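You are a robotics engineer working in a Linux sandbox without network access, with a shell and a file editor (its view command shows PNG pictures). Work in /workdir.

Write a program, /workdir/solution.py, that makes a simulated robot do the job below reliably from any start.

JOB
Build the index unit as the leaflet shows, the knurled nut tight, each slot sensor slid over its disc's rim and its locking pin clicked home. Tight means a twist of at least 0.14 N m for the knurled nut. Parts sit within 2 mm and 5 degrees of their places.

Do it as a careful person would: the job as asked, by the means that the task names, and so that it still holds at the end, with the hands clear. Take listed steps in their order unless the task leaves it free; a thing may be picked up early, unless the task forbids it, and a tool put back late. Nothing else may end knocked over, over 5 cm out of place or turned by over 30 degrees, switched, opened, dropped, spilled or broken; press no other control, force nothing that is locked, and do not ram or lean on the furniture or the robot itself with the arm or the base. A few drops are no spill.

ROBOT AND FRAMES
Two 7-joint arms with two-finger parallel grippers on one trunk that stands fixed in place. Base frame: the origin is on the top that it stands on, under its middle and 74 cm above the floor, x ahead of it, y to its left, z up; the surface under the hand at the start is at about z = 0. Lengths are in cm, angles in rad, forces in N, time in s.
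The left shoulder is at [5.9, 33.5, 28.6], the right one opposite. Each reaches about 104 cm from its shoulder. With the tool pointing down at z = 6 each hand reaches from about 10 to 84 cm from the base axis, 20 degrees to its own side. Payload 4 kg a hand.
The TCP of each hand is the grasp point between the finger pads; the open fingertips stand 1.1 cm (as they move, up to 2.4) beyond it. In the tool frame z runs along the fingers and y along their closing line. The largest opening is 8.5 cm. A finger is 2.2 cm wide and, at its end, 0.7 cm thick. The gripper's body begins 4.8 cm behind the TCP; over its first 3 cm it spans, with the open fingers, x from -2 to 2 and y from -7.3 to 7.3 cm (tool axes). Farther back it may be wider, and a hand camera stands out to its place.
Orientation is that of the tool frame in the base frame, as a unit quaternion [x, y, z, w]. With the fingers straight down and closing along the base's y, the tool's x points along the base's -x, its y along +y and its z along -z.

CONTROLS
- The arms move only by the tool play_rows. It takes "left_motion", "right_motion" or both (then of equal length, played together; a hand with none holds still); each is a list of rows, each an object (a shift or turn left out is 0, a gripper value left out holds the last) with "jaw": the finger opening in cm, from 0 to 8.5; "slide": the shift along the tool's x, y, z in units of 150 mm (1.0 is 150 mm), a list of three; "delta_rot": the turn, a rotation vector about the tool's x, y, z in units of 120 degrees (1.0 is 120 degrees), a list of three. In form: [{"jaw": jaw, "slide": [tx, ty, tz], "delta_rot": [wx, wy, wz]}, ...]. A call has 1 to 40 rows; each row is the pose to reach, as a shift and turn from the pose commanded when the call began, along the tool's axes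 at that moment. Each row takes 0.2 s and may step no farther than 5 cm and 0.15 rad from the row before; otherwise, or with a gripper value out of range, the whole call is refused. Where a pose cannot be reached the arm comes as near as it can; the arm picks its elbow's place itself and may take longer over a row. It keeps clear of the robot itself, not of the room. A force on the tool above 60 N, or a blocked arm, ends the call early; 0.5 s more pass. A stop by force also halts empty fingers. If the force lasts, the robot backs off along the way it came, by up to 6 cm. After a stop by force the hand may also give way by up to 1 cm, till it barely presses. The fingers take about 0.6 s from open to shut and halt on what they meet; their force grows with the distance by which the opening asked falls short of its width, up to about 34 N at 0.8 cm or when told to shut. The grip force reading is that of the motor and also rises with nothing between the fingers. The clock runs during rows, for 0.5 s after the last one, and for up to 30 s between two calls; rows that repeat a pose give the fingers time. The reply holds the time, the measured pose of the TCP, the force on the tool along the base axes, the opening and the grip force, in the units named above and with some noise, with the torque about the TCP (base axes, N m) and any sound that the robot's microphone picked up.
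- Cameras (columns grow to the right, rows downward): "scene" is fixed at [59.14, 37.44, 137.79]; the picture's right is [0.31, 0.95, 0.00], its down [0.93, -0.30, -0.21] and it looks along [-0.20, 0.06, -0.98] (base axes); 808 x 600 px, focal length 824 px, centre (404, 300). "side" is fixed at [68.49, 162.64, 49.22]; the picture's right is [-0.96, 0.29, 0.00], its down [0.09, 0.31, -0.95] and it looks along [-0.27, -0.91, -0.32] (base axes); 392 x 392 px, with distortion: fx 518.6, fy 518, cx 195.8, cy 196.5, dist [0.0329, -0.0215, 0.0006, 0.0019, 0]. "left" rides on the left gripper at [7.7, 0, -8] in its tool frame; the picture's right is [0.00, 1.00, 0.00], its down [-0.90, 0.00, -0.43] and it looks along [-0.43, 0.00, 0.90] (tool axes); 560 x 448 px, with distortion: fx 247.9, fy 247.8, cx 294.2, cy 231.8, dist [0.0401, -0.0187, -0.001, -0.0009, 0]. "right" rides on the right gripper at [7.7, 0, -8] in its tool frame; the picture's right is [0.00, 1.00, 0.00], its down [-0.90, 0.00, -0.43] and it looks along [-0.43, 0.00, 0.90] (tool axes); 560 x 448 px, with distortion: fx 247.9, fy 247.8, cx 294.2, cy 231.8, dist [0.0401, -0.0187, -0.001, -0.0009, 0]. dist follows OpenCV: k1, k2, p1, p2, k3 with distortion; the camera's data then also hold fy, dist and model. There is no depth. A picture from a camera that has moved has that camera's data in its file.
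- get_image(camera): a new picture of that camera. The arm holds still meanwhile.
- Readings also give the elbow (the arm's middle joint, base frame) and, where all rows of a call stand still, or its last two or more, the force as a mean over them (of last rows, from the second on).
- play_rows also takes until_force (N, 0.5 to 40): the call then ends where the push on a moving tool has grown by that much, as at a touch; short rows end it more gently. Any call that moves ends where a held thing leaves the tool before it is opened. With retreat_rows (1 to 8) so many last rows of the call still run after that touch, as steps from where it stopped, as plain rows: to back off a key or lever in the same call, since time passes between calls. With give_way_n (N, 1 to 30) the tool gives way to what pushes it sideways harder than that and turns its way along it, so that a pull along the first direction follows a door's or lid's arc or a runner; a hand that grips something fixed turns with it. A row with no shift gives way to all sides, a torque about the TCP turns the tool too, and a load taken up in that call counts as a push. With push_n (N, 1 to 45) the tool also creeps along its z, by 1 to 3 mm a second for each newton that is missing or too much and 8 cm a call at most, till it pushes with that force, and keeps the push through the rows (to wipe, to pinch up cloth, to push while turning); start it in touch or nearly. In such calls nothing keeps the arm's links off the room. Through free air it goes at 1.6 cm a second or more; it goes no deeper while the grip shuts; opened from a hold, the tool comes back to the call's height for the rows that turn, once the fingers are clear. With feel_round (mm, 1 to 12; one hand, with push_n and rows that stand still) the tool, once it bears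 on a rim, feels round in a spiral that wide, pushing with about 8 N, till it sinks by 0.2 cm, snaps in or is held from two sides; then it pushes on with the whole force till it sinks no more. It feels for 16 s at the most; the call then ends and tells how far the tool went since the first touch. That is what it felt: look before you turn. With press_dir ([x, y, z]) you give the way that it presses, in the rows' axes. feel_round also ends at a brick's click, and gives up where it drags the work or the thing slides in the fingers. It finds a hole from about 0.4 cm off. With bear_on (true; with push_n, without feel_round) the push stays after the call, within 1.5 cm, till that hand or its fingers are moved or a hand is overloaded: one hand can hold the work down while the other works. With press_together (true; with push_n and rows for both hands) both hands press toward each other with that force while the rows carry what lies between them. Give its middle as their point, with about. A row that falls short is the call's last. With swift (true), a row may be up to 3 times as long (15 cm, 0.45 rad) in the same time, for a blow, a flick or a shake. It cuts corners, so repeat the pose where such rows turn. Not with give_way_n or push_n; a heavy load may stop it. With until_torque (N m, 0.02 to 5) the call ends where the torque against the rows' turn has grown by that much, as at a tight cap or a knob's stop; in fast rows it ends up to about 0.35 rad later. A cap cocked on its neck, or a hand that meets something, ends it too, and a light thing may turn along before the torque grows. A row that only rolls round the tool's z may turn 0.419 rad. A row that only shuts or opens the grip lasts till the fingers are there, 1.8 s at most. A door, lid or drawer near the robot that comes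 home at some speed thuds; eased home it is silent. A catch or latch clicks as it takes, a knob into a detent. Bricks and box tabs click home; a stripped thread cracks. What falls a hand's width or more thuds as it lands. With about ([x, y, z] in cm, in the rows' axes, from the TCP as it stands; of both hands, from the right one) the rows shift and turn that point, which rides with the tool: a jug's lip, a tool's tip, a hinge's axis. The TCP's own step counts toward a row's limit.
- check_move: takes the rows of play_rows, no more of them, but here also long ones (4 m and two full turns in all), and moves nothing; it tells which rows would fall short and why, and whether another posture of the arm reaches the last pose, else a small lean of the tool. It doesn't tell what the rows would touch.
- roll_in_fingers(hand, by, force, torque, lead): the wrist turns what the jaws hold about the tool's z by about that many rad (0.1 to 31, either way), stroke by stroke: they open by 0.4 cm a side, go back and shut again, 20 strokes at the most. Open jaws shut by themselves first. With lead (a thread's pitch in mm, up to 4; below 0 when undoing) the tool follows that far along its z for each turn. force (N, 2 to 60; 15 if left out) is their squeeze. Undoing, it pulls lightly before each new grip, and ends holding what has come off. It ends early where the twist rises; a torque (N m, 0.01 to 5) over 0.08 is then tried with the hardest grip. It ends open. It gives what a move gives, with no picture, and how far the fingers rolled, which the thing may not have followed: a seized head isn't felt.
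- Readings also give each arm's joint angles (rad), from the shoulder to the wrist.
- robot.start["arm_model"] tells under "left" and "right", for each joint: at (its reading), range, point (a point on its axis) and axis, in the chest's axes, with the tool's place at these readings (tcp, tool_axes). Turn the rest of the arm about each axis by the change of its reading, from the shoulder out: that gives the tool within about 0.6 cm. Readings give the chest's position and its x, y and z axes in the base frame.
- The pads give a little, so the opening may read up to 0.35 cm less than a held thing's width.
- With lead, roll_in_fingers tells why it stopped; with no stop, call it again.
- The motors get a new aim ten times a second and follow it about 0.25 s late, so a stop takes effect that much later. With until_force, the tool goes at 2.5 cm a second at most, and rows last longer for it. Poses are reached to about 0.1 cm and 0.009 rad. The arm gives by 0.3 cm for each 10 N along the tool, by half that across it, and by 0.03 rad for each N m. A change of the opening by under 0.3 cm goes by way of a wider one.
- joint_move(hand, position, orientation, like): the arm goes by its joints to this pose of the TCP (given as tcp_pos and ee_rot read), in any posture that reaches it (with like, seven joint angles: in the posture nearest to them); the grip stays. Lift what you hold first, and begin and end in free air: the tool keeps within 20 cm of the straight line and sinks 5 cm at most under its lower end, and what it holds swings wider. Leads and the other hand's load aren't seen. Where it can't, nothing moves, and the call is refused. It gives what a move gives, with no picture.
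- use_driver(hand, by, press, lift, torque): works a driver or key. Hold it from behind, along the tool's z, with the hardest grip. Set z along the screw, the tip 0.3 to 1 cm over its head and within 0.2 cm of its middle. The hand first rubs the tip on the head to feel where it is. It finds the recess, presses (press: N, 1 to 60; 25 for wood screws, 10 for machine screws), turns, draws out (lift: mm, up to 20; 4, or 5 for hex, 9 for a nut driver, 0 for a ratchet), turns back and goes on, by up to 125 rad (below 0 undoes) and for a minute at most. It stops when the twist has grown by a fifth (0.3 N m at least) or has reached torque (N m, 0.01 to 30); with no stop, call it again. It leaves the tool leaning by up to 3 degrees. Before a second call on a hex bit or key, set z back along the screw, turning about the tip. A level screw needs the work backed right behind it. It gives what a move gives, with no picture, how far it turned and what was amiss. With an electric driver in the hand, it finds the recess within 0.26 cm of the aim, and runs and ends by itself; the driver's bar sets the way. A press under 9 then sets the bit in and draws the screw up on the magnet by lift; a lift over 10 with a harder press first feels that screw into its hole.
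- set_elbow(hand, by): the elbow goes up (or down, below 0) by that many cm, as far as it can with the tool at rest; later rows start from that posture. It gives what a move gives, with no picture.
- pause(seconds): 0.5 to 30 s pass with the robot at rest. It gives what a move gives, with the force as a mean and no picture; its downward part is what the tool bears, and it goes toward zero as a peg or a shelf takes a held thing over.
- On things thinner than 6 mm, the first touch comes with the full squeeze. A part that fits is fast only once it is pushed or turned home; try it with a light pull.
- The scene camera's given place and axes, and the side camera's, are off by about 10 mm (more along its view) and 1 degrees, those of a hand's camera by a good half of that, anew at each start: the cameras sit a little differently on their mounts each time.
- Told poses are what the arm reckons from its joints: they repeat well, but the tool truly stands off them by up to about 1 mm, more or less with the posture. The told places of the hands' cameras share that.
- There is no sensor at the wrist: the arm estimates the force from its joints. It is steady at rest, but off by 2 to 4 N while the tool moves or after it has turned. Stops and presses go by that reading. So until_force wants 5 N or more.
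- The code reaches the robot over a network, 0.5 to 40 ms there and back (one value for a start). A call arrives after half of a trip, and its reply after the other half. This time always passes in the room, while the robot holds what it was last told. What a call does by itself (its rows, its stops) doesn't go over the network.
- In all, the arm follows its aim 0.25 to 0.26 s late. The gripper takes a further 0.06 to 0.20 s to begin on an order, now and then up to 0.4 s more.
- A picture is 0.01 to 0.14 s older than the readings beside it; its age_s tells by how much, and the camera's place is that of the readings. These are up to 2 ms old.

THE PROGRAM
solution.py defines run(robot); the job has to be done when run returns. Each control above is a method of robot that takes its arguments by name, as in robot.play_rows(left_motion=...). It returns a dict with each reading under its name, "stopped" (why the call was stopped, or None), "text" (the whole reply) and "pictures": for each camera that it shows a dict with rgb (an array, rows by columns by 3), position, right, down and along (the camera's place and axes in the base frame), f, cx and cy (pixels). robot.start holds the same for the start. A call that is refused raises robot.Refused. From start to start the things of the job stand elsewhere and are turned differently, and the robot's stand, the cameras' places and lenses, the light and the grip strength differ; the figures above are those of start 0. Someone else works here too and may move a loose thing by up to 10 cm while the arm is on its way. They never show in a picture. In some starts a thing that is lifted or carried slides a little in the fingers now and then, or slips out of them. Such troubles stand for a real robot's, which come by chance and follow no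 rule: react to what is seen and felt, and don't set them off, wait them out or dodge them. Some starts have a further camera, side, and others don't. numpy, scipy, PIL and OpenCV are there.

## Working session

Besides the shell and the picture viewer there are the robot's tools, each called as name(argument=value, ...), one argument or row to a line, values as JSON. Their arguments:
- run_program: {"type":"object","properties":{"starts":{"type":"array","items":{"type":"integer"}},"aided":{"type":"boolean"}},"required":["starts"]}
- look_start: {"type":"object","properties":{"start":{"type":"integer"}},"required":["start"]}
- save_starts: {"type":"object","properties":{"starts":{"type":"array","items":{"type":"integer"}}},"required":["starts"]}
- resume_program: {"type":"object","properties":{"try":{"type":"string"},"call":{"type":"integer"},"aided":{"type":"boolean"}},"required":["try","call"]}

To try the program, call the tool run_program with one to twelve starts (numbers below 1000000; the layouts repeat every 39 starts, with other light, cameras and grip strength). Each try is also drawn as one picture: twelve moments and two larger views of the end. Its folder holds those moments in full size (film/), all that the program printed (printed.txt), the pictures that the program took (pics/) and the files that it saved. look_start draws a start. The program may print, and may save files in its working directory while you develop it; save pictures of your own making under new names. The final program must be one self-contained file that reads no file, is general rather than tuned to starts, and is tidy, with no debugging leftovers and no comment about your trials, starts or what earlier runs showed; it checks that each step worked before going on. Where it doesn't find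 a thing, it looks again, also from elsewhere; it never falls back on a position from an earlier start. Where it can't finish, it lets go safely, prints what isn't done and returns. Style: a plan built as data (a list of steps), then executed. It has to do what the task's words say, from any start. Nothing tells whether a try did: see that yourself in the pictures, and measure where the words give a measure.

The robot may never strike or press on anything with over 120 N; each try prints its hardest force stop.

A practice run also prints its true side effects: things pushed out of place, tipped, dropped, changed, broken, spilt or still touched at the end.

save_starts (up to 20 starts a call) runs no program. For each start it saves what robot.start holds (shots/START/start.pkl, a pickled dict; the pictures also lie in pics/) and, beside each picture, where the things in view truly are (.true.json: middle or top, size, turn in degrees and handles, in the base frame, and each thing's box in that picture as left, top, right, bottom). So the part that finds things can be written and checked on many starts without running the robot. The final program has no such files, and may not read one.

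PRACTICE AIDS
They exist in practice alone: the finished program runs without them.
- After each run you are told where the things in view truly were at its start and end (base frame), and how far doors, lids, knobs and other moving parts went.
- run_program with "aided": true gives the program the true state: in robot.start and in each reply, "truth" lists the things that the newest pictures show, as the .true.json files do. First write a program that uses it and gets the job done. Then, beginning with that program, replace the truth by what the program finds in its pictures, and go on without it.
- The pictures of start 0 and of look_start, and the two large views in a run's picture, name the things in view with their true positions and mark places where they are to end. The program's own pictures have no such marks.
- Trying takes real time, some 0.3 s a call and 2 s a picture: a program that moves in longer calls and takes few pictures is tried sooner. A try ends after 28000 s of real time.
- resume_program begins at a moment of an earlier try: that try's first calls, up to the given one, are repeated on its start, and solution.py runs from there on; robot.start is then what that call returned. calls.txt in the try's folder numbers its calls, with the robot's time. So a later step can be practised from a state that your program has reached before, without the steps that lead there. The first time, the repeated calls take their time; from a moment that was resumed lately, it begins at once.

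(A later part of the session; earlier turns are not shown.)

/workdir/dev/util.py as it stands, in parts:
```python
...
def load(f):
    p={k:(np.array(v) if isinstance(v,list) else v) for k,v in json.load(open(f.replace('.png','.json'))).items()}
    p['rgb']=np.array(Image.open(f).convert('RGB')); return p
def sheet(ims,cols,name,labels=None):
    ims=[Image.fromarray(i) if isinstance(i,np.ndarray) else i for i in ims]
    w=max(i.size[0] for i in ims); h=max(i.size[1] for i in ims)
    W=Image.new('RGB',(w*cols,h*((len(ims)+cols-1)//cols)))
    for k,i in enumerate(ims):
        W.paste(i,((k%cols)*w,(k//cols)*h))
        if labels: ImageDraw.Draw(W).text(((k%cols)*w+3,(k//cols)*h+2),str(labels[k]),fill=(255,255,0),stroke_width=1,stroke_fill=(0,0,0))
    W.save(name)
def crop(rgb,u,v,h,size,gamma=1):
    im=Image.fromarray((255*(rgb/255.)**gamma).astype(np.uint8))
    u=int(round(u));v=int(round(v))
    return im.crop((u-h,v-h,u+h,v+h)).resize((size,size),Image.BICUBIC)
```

View /workdir/pics/a.png

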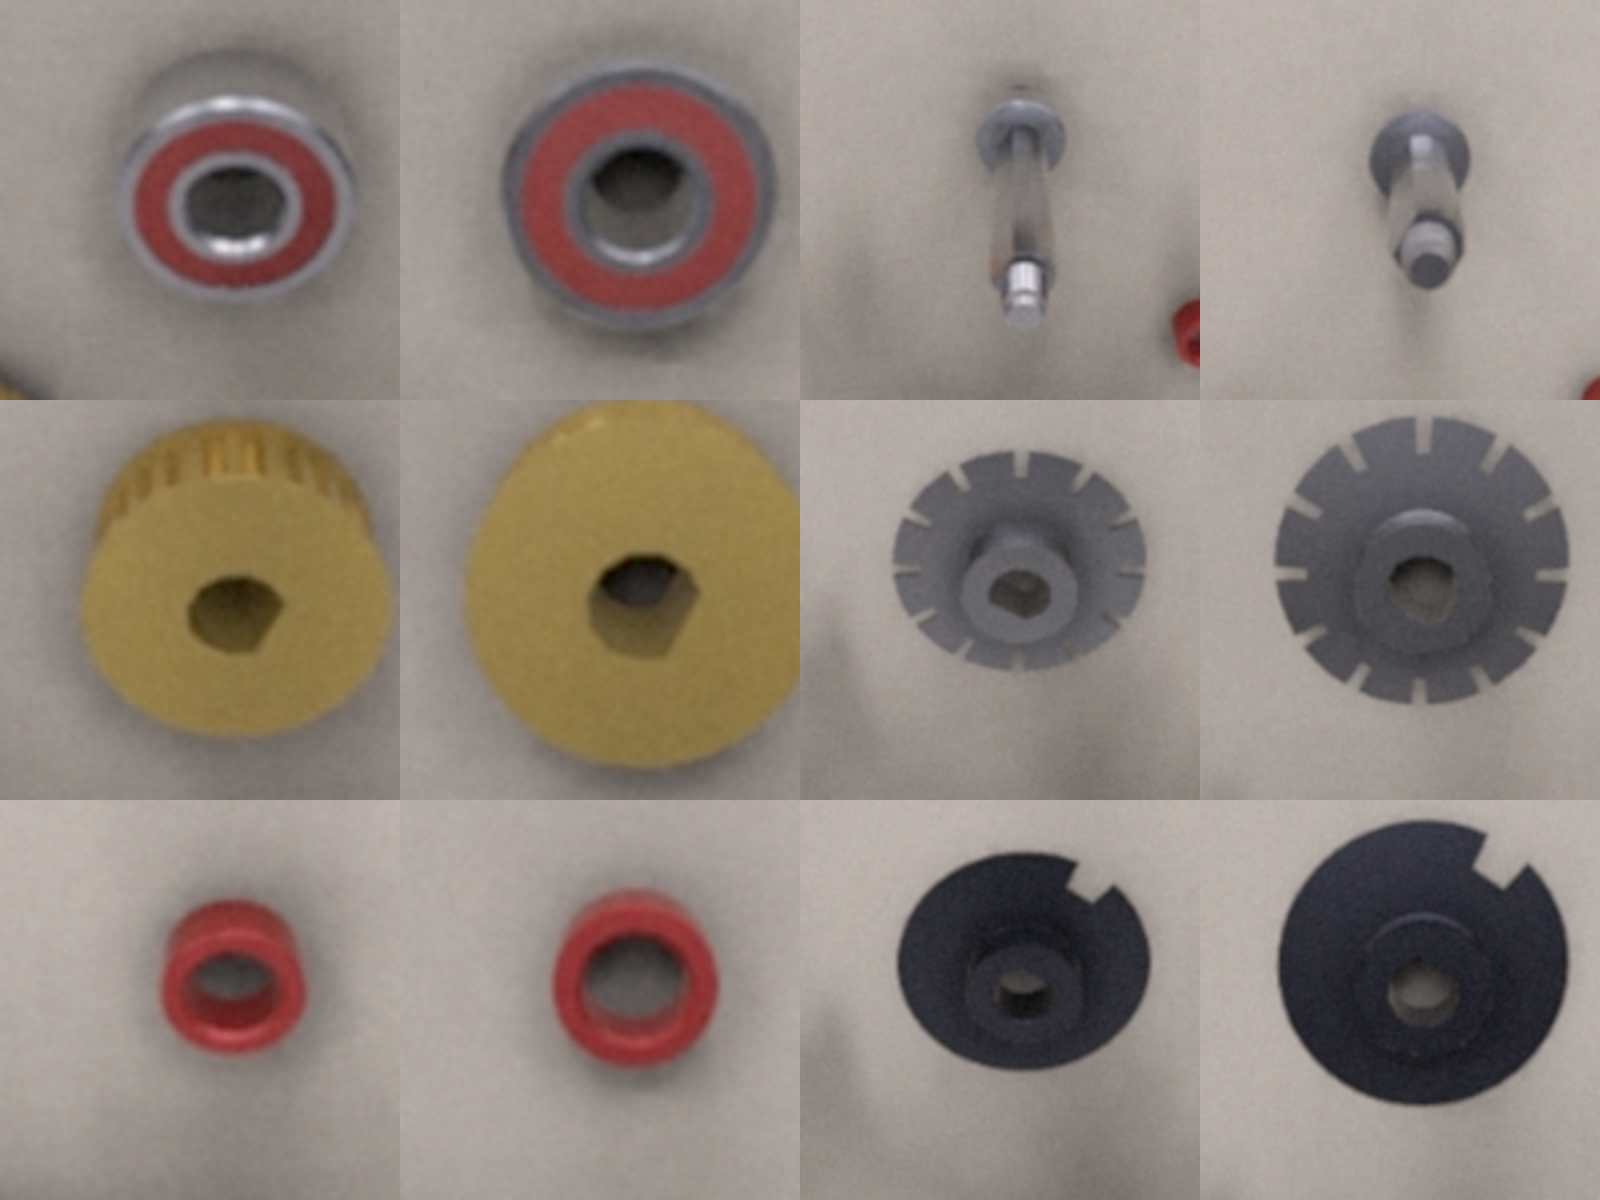

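View /workdir/pics/b.png

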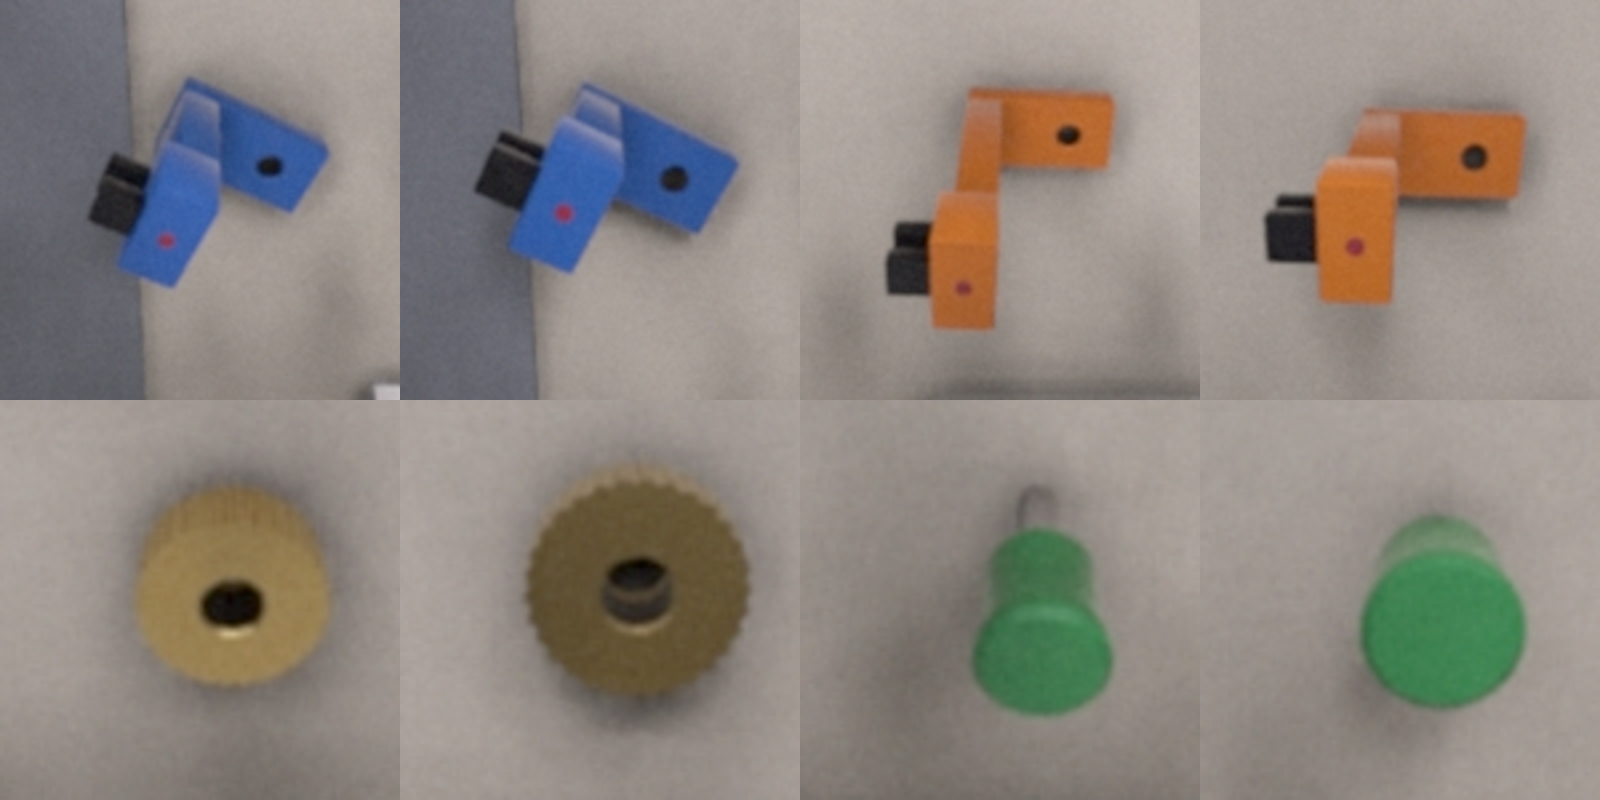

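View /workdir/pics/c.png

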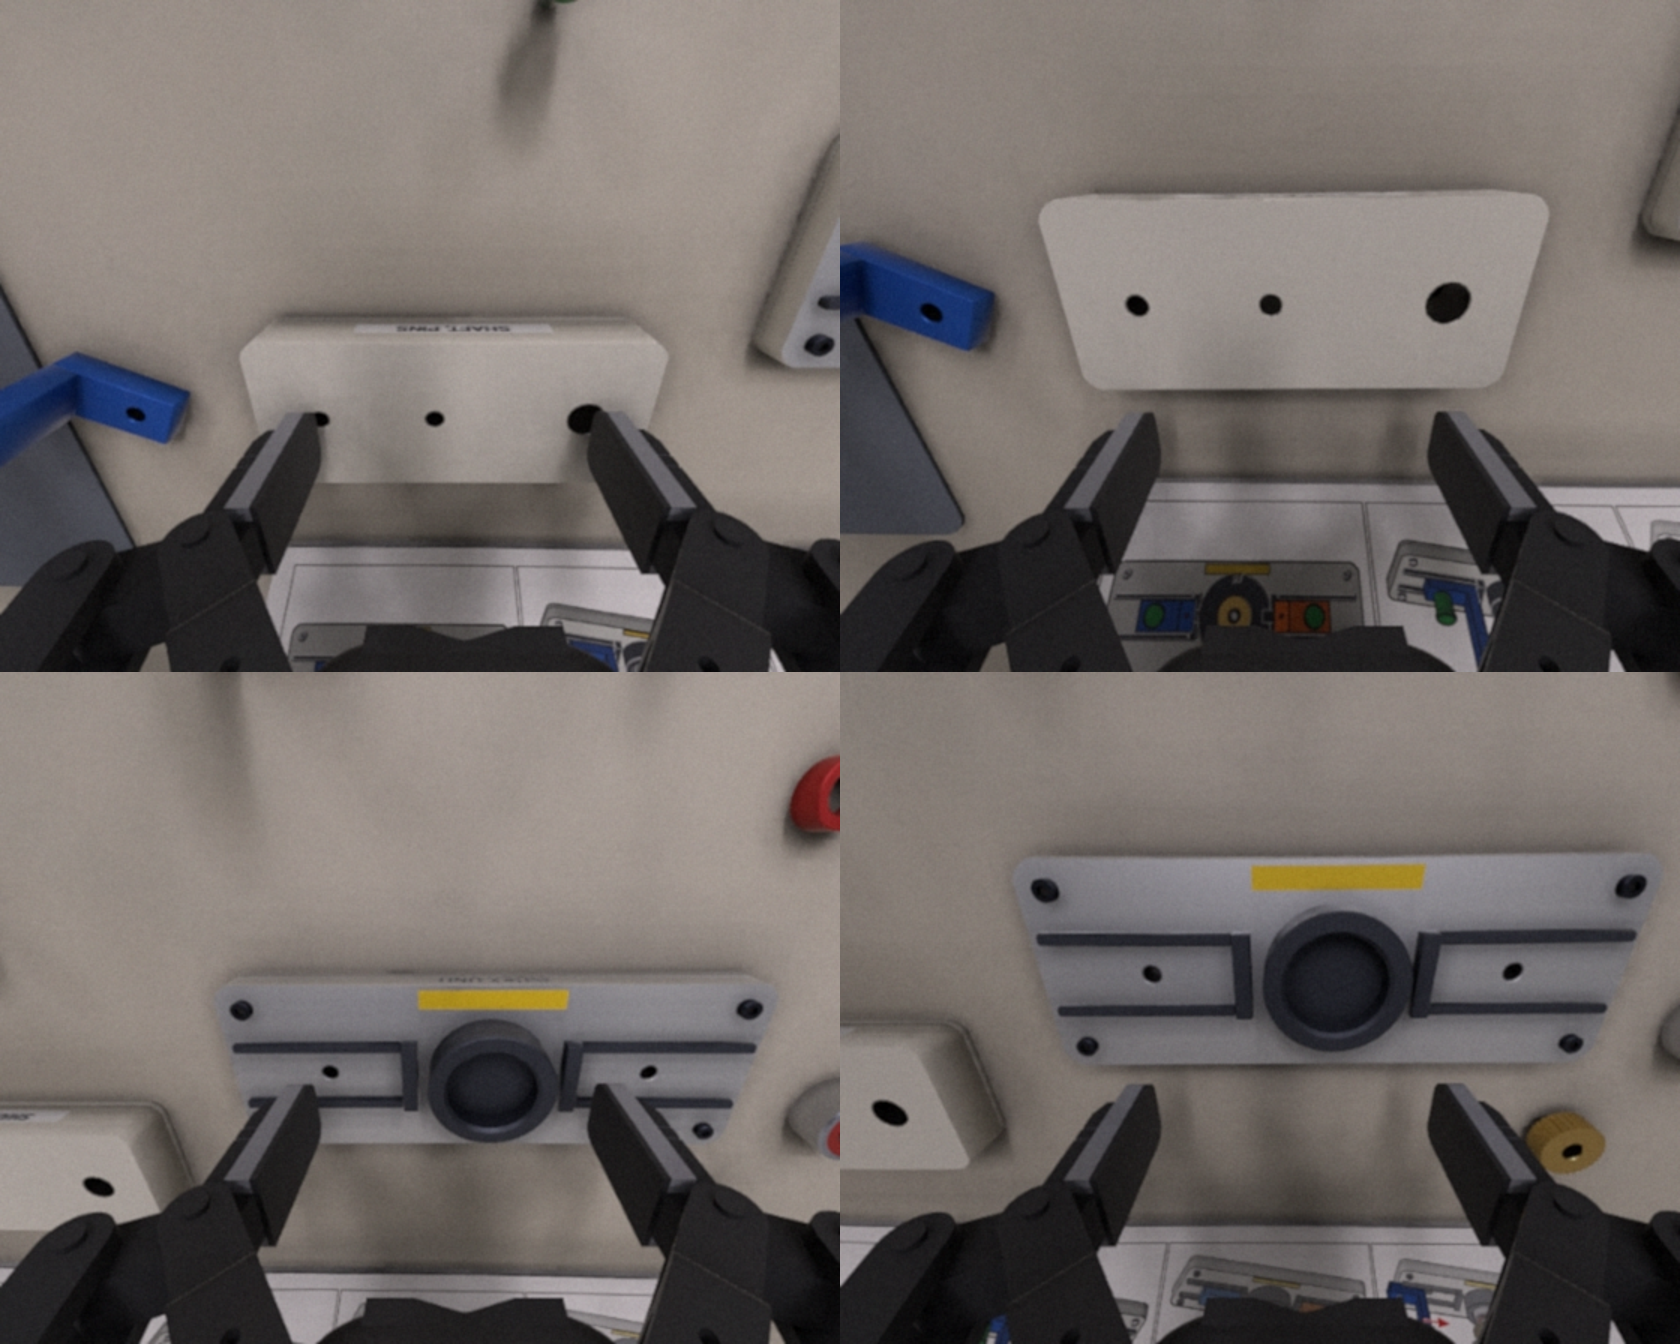

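```bash
cd /workdir
cat > dev/base0.py <<'E'
import numpy as np, pickle, json
from scipy.spatial.transform import Rotation as Rot
np.set_printoptions(suppress=True,precision=3,linewidth=200)
R0=np.diag([-1.,1,-1])
CAM=np.array([7.7,0,-8.])
ALONG=np.array([-0.43,0,0.9028])
def ori(yaw,pitch=0):
    return Rot.from_euler('z',yaw,degrees=True).as_matrix()@Rot.from_euler('y',-pitch,degrees=True).as_matrix()@R0
def hv(yaw): return np.array([np.cos(np.radians(yaw)),np.sin(np.radians(yaw)),0])
Z=np.array([0,0,1.])
class Arm:
    def __init__(s,robot,side='left'):
        s.r=robot; s.side=side; s.last=robot.start
        if side+'_tcp_pos' not in s.last: s.last=robot.pause(seconds=.5)
        s.sync(); s.quiet=False
    def meas(s):
        return np.array(s.last[s.side+'_tcp_pos'],float),Rot.from_quat(s.last[s.side+'_ee_rot']).as_matrix()
    def sync(s):
        s.p,s.R=s.meas()
    def rows(s,p,R,jaw=None,step=3.,astep=.14,n=None):
        d=s.R.T@(np.array(p)-s.p); w=Rot.from_matrix(s.R.T@R).as_rotvec()
        n=n or int(max(1,np.ceil(np.linalg.norm(d)/step),np.ceil(np.linalg.norm(w)/astep)))
        out=[]
        for i in range(1,n+1):
            r={'slide':list(d*i/n/15),'delta_rot':list(w*i/n/np.radians(120))}
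            if jaw is not None: r['jaw']=jaw
            out.append(r)
        return out
    def play(s,rows,**k):
        s.last=s.r.play_rows(**{s.side+'_motion':rows},**k); return s.last
    def show(s,tag):
        r=s.last; m,M=s.meas()
        extra={k:v for k,v in r.items() if not (k.startswith(('left_','right_','chest','left joints','right joints')) or k in('text','truth','pictures','time_s')) and v is not None}
        if not s.quiet or extra: print(tag,r['time_s'],m,'err',m-s.p,np.round(np.degrees(Rot.from_matrix(M@s.R.T).as_rotvec()),2),'F',r[s.side+'_contact_force'],r[s.side+'_torque'],'w',r[s.side+'_gripper_width'],r[s.side+'_gripper_force'],extra or '')
    def go(s,p=None,R=None,jaw=None,step=3.,n=None,hold=0,**k):
        R=s.R if R is None else R; p=s.p if p is None else np.array(p,float)
        rows=s.rows(p,R,jaw,step,n=n)
        r=s.play(rows+rows[-1:]*hold,**k); s.p,s.R=p,R
        s.show('go')
        if r['stopped'] or 'push_n' in k: s.sync()
        return r
    def view(s,target,dist,yaw,pitch):
        R=ori(yaw,pitch); c=np.array(target)-dist*R@ALONG
        return c-R@CAM,R
    def pic(s,cam=None):
        cam=cam or s.side
        r=s.r.get_image(camera=cam); p=r['pictures'][cam]; p['tcp'],p['R']=s.meas(); p['q']=s.last[s.side+'_joint angles']; p['truth']=r.get('truth'); p['w']=s.last[s.side+'_gripper_width']; return p
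    def true(s,name):
        for t in s.last['truth']:
            if name in t['name']: print('   TRUE',t['name'],t['centre'],t['yaw'],t['tilt'],t['foot_top_z'])
E
cat dev/base0.py > solution.py; cat >> solution.py <<'E'
def run(robot):
    a=Arm(robot); out=[]
    c=np.array([45.3,43.3,1.5])+1.9*hv(45)
    for yaw,z,off in [(-45,20,2),(-45,11,3),(20,11,3),(-110,11,3),(-160,11,3),(-225,11,3),(-225,20,2),(-135,20,2),(-135,11,8),(-45,11,8),(-45,4.5,4),(-45,4.5,7),(-45,4.5,2)]:
        a.go([*(c+off*hv(yaw))[:2],z],ori(yaw)); out.append(a.pic())
    p0=a.p.copy()
    print('small steps')
    for i in [1,2,3,4,5,4,3,2,1,0]:
        a.go(p0+[.03*i,0,0])
    for i in [1,2,3,4,5,4,3,2,1,0]:
        a.go(p0+[0,.03*i,0])
    a.go(hold=4)
    a.go(a.p+8*Z)
    for j in [6,4,3,2,1,0,8.5]:
        a.go(jaw=j); out.append(a.pic())
    a.go(*a.view(c,16,-45,20)); out.append(a.pic())
    a.go(a.p+12*Z)
    for tgt,yaw in [([37.6,58.5,4.1],-10),([32.1,49.2,4],-47)]:
        p,R=a.view(np.array(tgt)+1.5*Z,13,yaw,50)
        a.go(p+12*Z,R); a.go(p,R); out.append(a.pic()); a.go(p+12*Z,R)
    pickle.dump(out,open('views.pkl','wb'))
E
```

```text
(no output)
```

run_program(
  starts=[0],
  aided=true,
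)

```text
start 0: the program ran to its end; ended at 64 s after 73 calls; force stops 0; side effects: none; picture: runs/006_start0/film.png
truly, at the start (base frame, cm): ball bearing middle [58.9, 52.6, 0.8], turned 120.0 degrees; index shaft middle [37.6, 58.5, 4.1], turned -75.0 degrees; timing pulley middle [40.8, 66.9, 0.9], turned 108.0 degrees; slotted disc middle [56.8, 64.7, 0.6], turned 15.0 degrees; spacer ring middle [47.1, 57.2, 0.5], turned 105.0 degrees; home disc middle [47.2, 73.6, 0.6], turned -168.0 degrees; short slot sensor middle [26.8, 16.8, 2.8], turned 19.0 degrees; tall slot sensor middle [32.1, 49.2, 3.9], turned 43.0 degrees; knurled nut middle [59.7, 45.7, 0.7], turned 0.0 degrees; locking pin middle [29.3, 35.4, 1.8], turned -120.0 degrees; locking pin middle [21.0, 35.8, 1.8], turned -61.0 degrees; index unit leaflet middle [57.9, 22.0, 13.3], turned -136.0 degrees; shaft board middle [35.7, 25.8, 1.1], turned -135.0 degrees
truly, at the end (base frame, cm): ball bearing middle [58.9, 52.6, 0.8], turned 120.0 degrees; index shaft middle [37.6, 58.5, 4.1], turned -75.0 degrees; timing pulley middle [40.8, 66.9, 0.9], turned 108.0 degrees; slotted disc middle [56.8, 64.7, 0.6], turned 15.0 degrees; spacer ring middle [47.1, 57.2, 0.5], turned 105.0 degrees; home disc middle [47.2, 73.6, 0.6], turned -168.0 degrees; short slot sensor middle [26.8, 16.8, 2.8], turned 19.0 degrees; tall slot sensor middle [32.1, 49.2, 3.9], turned 43.0 degrees; knurled nut middle [59.7, 45.7, 0.7], turned 0.0 degrees; locking pin middle [29.3, 35.4, 1.8], turned -120.0 degrees; locking pin middle [21.0, 35.8, 1.8], turned -61.0 degrees; index unit leaflet middle [57.9, 22.0, 13.3], turned -136.0 degrees; shaft board middle [35.7, 25.8, 1.1], turned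 -135.0 degrees
0.03 ] [ 0.04  0.11 -0.13] F [-2.0, -0.2, -1.7] [0.23, -0.29, 0.12] w 8.52 0.0 
go 39.5 [48.05 43.32  4.46] err [-0.008  0.061 -0.04 ] [ 0.04  0.11 -0.13] F [-1.8, -0.3, -1.5] [0.27, -0.27, 0.14] w 8.52 0.2 
go 40.2 [48.   43.19  4.44] err [-0.058 -0.039 -0.06 ] [ 0.04  0.11 -0.13] F [-1.5, -0.4, -1.0] [0.38, -0.15, 0.07] w 8.52 0.0 
go 41.7 [48.01 43.2   4.45] err [-0.048 -0.029 -0.05 ] [ 0.04  0.11 -0.13] F [-1.5, -0.5, -0.9] [0.38, -0.13, 0.01] w 8.52 0.0 
go 43.0 [48.04 43.27 12.49] err [-0.018  0.041 -0.01 ] [ 0.11 -0.04 -0.13] F [-0.6, -0.6, 0.9] [0.0, -0.06, -0.1] w 8.52 0.1 
go 44.1 [48.05 43.26 12.47] err [-0.008  0.031 -0.03 ] [ 0.11 -0.04 -0.13] F [-0.6, -0.2, 1.2] [-0.05, -0.08, -0.06] w 6.04 0.0 
go 45.1 [48.05 43.26 12.47] err [-0.008  0.031 -0.03 ] [ 0.11 -0.04 -0.13] F [-0.6, -0.2, 1.4] [-0.03, -0.08, -0.05] w 4.05 0.0 
go 46.1 [48.05 43.26 12.47] err [-0.008  0.031 -0.03 ] [ 0.11 -0.04 -0.13] F [-1.0, 0.1, 1.3] [-0.08, -0.14, -0.08] w 3.04 0.0 
go 47.0 [48.05 43.25 12.46] err [-0.008  0.021 -0.04 ] [ 0.11 -0.04 -0.13] F [-0.9, 0.3, 0.8] [-0.08, -0.13, -0.08] w 2.04 0.0 
go 48.0 [48.05 43.25 12.46] err [-0.008  0.021 -0.04 ] [ 0.11 -0.04 -0.13] F [-0.8, 0.3, 0.8] [-0.09, -0.14, -0.08] w 1.04 0.0 
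go 48.9 [48.05 43.25 12.46] err [-0.008  0.021 -0.04 ] [ 0.11 -0.04 -0.13] F [-0.9, 0.3, 0.8] [-0.06, -0.14, -0.06] w 0.0 24.3 
go 50.3 [48.05 43.25 12.45] err [-0.008  0.021 -0.05 ] [ 0.11 -0.04 -0.13] F [-0.8, 0.2, 0.5] [-0.03, -0.14, -0.06] w 8.52 0.1 
go 51.5 [45.63 45.76  7.81] err [ 0.     0.103 -0.027] [ 0.17  0.23 -0.12] F [-2.0, -0.1, -0.1] [-0.08, -0.21, 0.14] w 8.52 0.0 
go 53.0 [45.59 45.61 19.89] err [-0.04  -0.047  0.053] [ 0.13  0.12 -0.11] F [-1.4, -0.7, 1.0] [-0.02, -0.02, 0.19] w 8.52 0.0 
go 55.5 [36.16 58.68 21.61] err [ 0.043 -0.082 -0.008] [ 0.03  0.01 -0.11] F [0.4, 0.7, 1.9] [-0.26, 0.16, -0.03] w 8.52 0.0 
go 57.6 [36.11 58.75  9.66] err [-0.007 -0.012  0.042] [ 0.03  0.01 -0.11] F [-0.7, 0.9, 1.5] [-0.37, 0.27, -0.06] w 8.52 0.0 
go 59.7 [36.1  58.81 21.64] err [-0.017  0.048  0.022] [ 0.03  0.01 -0.11] F [-0.8, 0.7, 0.9] [-0.29, -0.06, -0.01] w 8.52 0.0 
go 61.2 [31.   50.33 21.47] err [-0.073  0.029 -0.048] [0.3  0.09 0.15] F [-1.0, 0.5, 1.2] [0.04, -0.06, 0.14] w 8.52 0.2 
go 62.7 [31.06 50.26  9.46] err [-0.013 -0.041 -0.058] [-0.03 -0.16  0.08] F [-1.8, -0.2, 2.0] [0.03, -0.05, 0.43] w 8.52 0.1 
go 64.0 [30.99 50.3  21.56] err [-0.083 -0.001  0.042] [0.42 0.09 0.24] F [-1.1, -0.5, 0.9] [-0.04, -0.1, 0.15] w 8.52 0.0
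```

```bash
cd /workdir; cut -c1-130 runs/006_start0/printed.txt | head -45
```

```text
go 1.8 [48.04 43.22 19.99] err [-0.018 -0.009 -0.01 ] [ 0.17 -0.19 -0.03] F [-1.1, 0.7, 0.7] [0.04, 0.0, 0.12] w 8.52 0.0 
go 3.1 [48.77 42.56 10.93] err [ 0.005  0.038 -0.07 ] [-0.06  0.15  0.23] F [-0.5, 0.5, 0.4] [-0.05, -0.02, 0.11] w 8.52 0.1 
go 5.5 [49.43 45.65 10.95] err [-0.033 -0.02  -0.05 ] [0.   0.   0.04] F [-0.4, -0.2, 0.8] [-0.05, -0.09, -0.05] w 8.52 0.3 
go 9.8 [45.64 41.8  10.96] err [ 0.023 -0.024 -0.04 ] [0.09 0.07 0.05] F [-2.6, -1.2, -0.9] [0.3, -0.19, -0.06] w 8.52 0.0 
go 11.8 [43.79 43.62 11.  ] err [-0.034  0.003  0.   ] [0.07 0.25 0.15] F [-1.6, -1.0, -2.1] [0.39, -0.2, -0.25] w 8.52 0.1 
go 14.2 [44.49 46.8  11.02] err [-0.032  0.035  0.02 ] [ 0.04  0.11 -0.28] F [-2.8, -1.2, -1.9] [0.37, -0.62, -0.09] w 8.52 0.1 
go 15.5 [45.21 46.09 20.02] err [-0.019  0.032  0.02 ] [ 0.15  0.06 -0.03] F [-2.8, -1.7, -1.3] [0.33, -0.49, 0.03] w 8.52 0.0 
go 18.5 [45.24 43.18 20.04] err [ 0.011 -0.049  0.04 ] [0.02 0.26 0.18] F [-2.4, -0.7, -0.5] [0.43, -0.31, 0.03] w 8.52 0.0 
go 19.8 [41.02 38.99 10.96] err [ 0.033  0.003 -0.04 ] [0.02 0.26 0.03] F [-1.8, -1.0, -0.3] [0.28, -0.18, 0.04] w 8.52 0.1 
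go 22.8 [52.35 38.98 10.96] err [ 0.05  -0.007 -0.04 ] [0.04 0.11 0.08] F [-1.4, -0.4, -1.2] [0.01, -0.03, -0.07] w 8.52 0.1 
go 24.0 [49.43 41.85  4.46] err [-0.042  0.035 -0.04 ] [ 0.    0.   -0.03] F [-1.5, -1.6, -0.4] [0.35, -0.04, 0.03] w 8.52 0.0 
go 24.7 [51.55 39.69  4.47] err [-0.043 -0.004 -0.03 ] [ 0.19  0.17 -0.13] F [-2.2, 0.5, -1.5] [-0.29, -0.23, 0.07] w 8.52 0.1 
go 25.7 [47.95 43.28  4.46] err [-0.108  0.051 -0.04 ] [-0.04 -0.11 -0.13] F [-0.9, -0.8, 0.4] [0.25, -0.25, 0.13] w 8.52 0.0 
small steps
go 26.4 [48.03 43.25  4.5 ] err [-0.058  0.021  0.   ] [ 0.04  0.11 -0.13] F [-0.2, -0.8, 0.2] [0.14, -0.17, 0.14] w 8.52 0.0 
go 27.2 [48.12 43.2   4.47] err [ 0.002 -0.029 -0.03 ] [ 0.04  0.11 -0.13] F [-1.4, -0.4, 0.2] [0.06, -0.31, 0.17] w 8.52 0.1 
go 27.9 [48.11 43.2   4.47] err [-0.038 -0.029 -0.03 ] [ 0.04  0.11 -0.13] F [-1.3, -0.4, 0.2] [0.08, -0.24, 0.16] w 8.52 0.1 
go 28.6 [48.11 43.2   4.48] err [-0.068 -0.029 -0.02 ] [ 0.04  0.11 -0.13] F [-1.5, -0.3, 0.3] [0.08, -0.29, 0.17] w 8.52 0.1 
go 29.4 [48.22 43.2   4.5 ] err [ 0.012 -0.029  0.   ] [ 0.11 -0.04 -0.13] F [-0.7, -0.2, 0.7] [0.07, -0.23, 0.09] w 8.52 0.0 
go 30.1 [48.15 43.21  4.49] err [-0.028 -0.019 -0.01 ] [ 0.04  0.11 -0.13] F [-1.3, -0.8, 0.1] [0.23, -0.41, 0.11] w 8.52 0.0 
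go 30.8 [48.16 43.21  4.5 ] err [ 0.012 -0.019  0.   ] [ 0.04  0.11 -0.13] F [-1.0, -0.7, 0.1] [0.24, -0.39, 0.1] w 8.52 0.0 
go 31.5 [48.05 43.27  4.48] err [-0.068  0.041 -0.02 ] [ 0.04  0.11 -0.13] F [-0.9, -0.9, -0.3] [0.34, -0.31, 0.18] w 8.52 0.0 
go 32.2 [48.07 43.26  4.49] err [-0.018  0.031 -0.01 ] [ 0.04  0.11 -0.13] F [-1.3, -0.7, -0.5] [0.31, -0.4, 0.18] w 8.52 0.1 
go 33.0 [48.07 43.26  4.48] err [ 0.012  0.031 -0.02 ] [ 0.04  0.11 -0.13] F [-1.3, -0.6, -0.8] [0.3, -0.42, 0.18] w 8.52 0.0 
go 33.7 [48.07 43.26  4.48] err [ 0.012  0.001 -0.02 ] [ 0.04  0.11 -0.13] F [-1.4, -0.6, -0.6] [0.29, -0.46, 0.19] w 8.52 0.1 
go 34.4 [48.07 43.26  4.49] err [ 0.012 -0.029 -0.01 ] [ 0.04  0.11 -0.13] F [-1.3, -0.7, -0.7] [0.3, -0.42, 0.18] w 8.52 0.0 
go 35.1 [48.03 43.34  4.48] err [-0.028  0.021 -0.02 ] [ 0.    0.   -0.13] F [-0.8, -0.4, -0.2] [0.29, -0.28, 0.12] w 8.52 0.1 
go 35.9 [48.05 43.31  4.48] err [-0.008 -0.039 -0.02 ] [ 0.04  0.11 -0.13] F [-1.0, -0.7, 0.1] [0.28, -0.27, 0.14] w 8.52 0.0 
go 36.6 [48.09 43.42  4.5 ] err [0.032 0.041 0.   ] [ 0.    0.   -0.13] F [-1.4, -0.3, -0.6] [0.2, -0.32, 0.11] w 8.52 0.1 
go 37.3 [48.08 43.41  4.49] err [ 0.022  0.061 -0.01 ] [ 0.04  0.11 -0.13] F [-1.7, -0.4, -0.8] [0.24, -0.34, 0.13] w 8.52 0.0 
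go 38.0 [48.04 43.3   4.46] err [-0.018 -0.019 -0.04 ] [ 0.04  0.11 -0.13] F [-1.7, 0.0, -1.4] [0.2, -0.27, 0.17] w 8.52 0.0 
go 38.8 [48.05 43.32  4.47] err [-0.008  0.031 -0.03 ] [ 0.04  0.11 -0.13] F [-2.0, -0.2, -1.7] [0.23, -0.29, 0.12] w 8.52 0.0 
go 39.5 [48.05 43.32  4.46] err [-0.008  0.061 -0.04 ] [ 0.04  0.11 -0.13] F [-1.8, -0.3, -1.5] [0.27, -0.27, 0.14] w 8.52 0.2 
go 40.2 [48.   43.19  4.44] err [-0.058 -0.039 -0.06 ] [ 0.04  0.11 -0.13] F [-1.5, -0.4, -1.0] [0.38, -0.15, 0.07] w 8.52 0.0 
go 41.7 [48.01 43.2   4.45] err [-0.048 -0.029 -0.05 ] [ 0.04  0.11 -0.13] F [-1.5, -0.5, -0.9] [0.38, -0.13, 0.01] w 8.52 0.0 
go 43.0 [48.04 43.27 12.49] err [-0.018  0.041 -0.01 ] [ 0.11 -0.04 -0.13] F [-0.6, -0.6, 0.9] [0.0, -0.06, -0.1] w 8.52 0.1 
go 44.1 [48.05 43.26 12.47] err [-0.008  0.031 -0.03 ] [ 0.11 -0.04 -0.13] F [-0.6, -0.2, 1.2] [-0.05, -0.08, -0.06] w 6.04 0.0 
go 45.1 [48.05 43.26 12.47] err [-0.008  0.031 -0.03 ] [ 0.11 -0.04 -0.13] F [-0.6, -0.2, 1.4] [-0.03, -0.08, -0.05] w 4.05 0.0 
go 46.1 [48.05 43.26 12.47] err [-0.008  0.031 -0.03 ] [ 0.11 -0.04 -0.13] F [-1.0, 0.1, 1.3] [-0.08, -0.14, -0.08] w 3.04 0.0 
go 47.0 [48.05 43.25 12.46] err [-0.008  0.021 -0.04 ] [ 0.11 -0.04 -0.13] F [-0.9, 0.3, 0.8] [-0.08, -0.13, -0.08] w 2.04 0.0 
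go 48.0 [48.05 43.25 12.46] err [-0.008  0.021 -0.04 ] [ 0.11 -0.04 -0.13] F [-0.8, 0.3, 0.8] [-0.09, -0.14, -0.08] w 1.04 0.0 
go 48.9 [48.05 43.25 12.46] err [-0.008  0.021 -0.04 ] [ 0.11 -0.04 -0.13] F [-0.9, 0.3, 0.8] [-0.06, -0.14, -0.06] w 0.0 24.3 
go 50.3 [48.05 43.25 12.45] err [-0.008  0.021 -0.05 ] [ 0.11 -0.04 -0.13] F [-0.8, 0.2, 0.5] [-0.03, -0.14, -0.06] w 8.52 0.1 
go 51.5 [45.63 45.76  7.81] err [ 0.     0.103 -0.027] [ 0.17  0.23 -0.12] F [-2.0, -0.1, -0.1] [-0.08, -0.21, 0.14] w 8.52 0.0 
go 53.0 [45.59 45.61 19.89] err [-0.04  -0.047  0.053] [ 0.13  0.12 -0.11] F [-1.4, -0.7, 1.0] [-0.02, -0.02, 0.19] w 8.52 0.0 
```

```bash
cd /workdir; python - <<'E'
import sys; sys.path.insert(0,'dev')
from util import *
o=pickle.load(open('runs/006_start0/views.pkl','rb'))
ims=[crop(o[-2]['rgb'],294,210,110,660,.75).rotate(180),crop(o[-1]['rgb'],294,210,110,660,.75).rotate(180),crop(o[16]['rgb'],294,300,150,660,.6),crop(o[18]['rgb'],294,300,150,660,.6)]
sheet(ims,2,'pics/a.png')
np.set_printoptions(suppress=True,precision=4,linewidth=200)
for p in o[:4]: print(p['R'].T@(p['position']-p['tcp']),p['R'].T@p['along'],p['R'].T@p['right'])
Image.fromarray(o[10]['rgb'][100:290,90:560]).resize((470*4,190*4),Image.BICUBIC).save('pics/b.png')
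E
```

```text
[ 7.6696  0.0958 -8.0621] [-0.43   -0.0008  0.9028] [0.0005 1.     0.0011]
[ 7.6805  0.0732 -8.0019] [-0.4294  0.0004  0.903 ] [-0.0014  1.     -0.0013]
[ 7.5884  0.0318 -8.03  ] [-0.4297  0.0009  0.9029] [-0.0013  1.     -0.0016]
[ 7.7735  0.0409 -7.9912] [-0.4315 -0.0012  0.9021] [0.0005 1.     0.0015]
```

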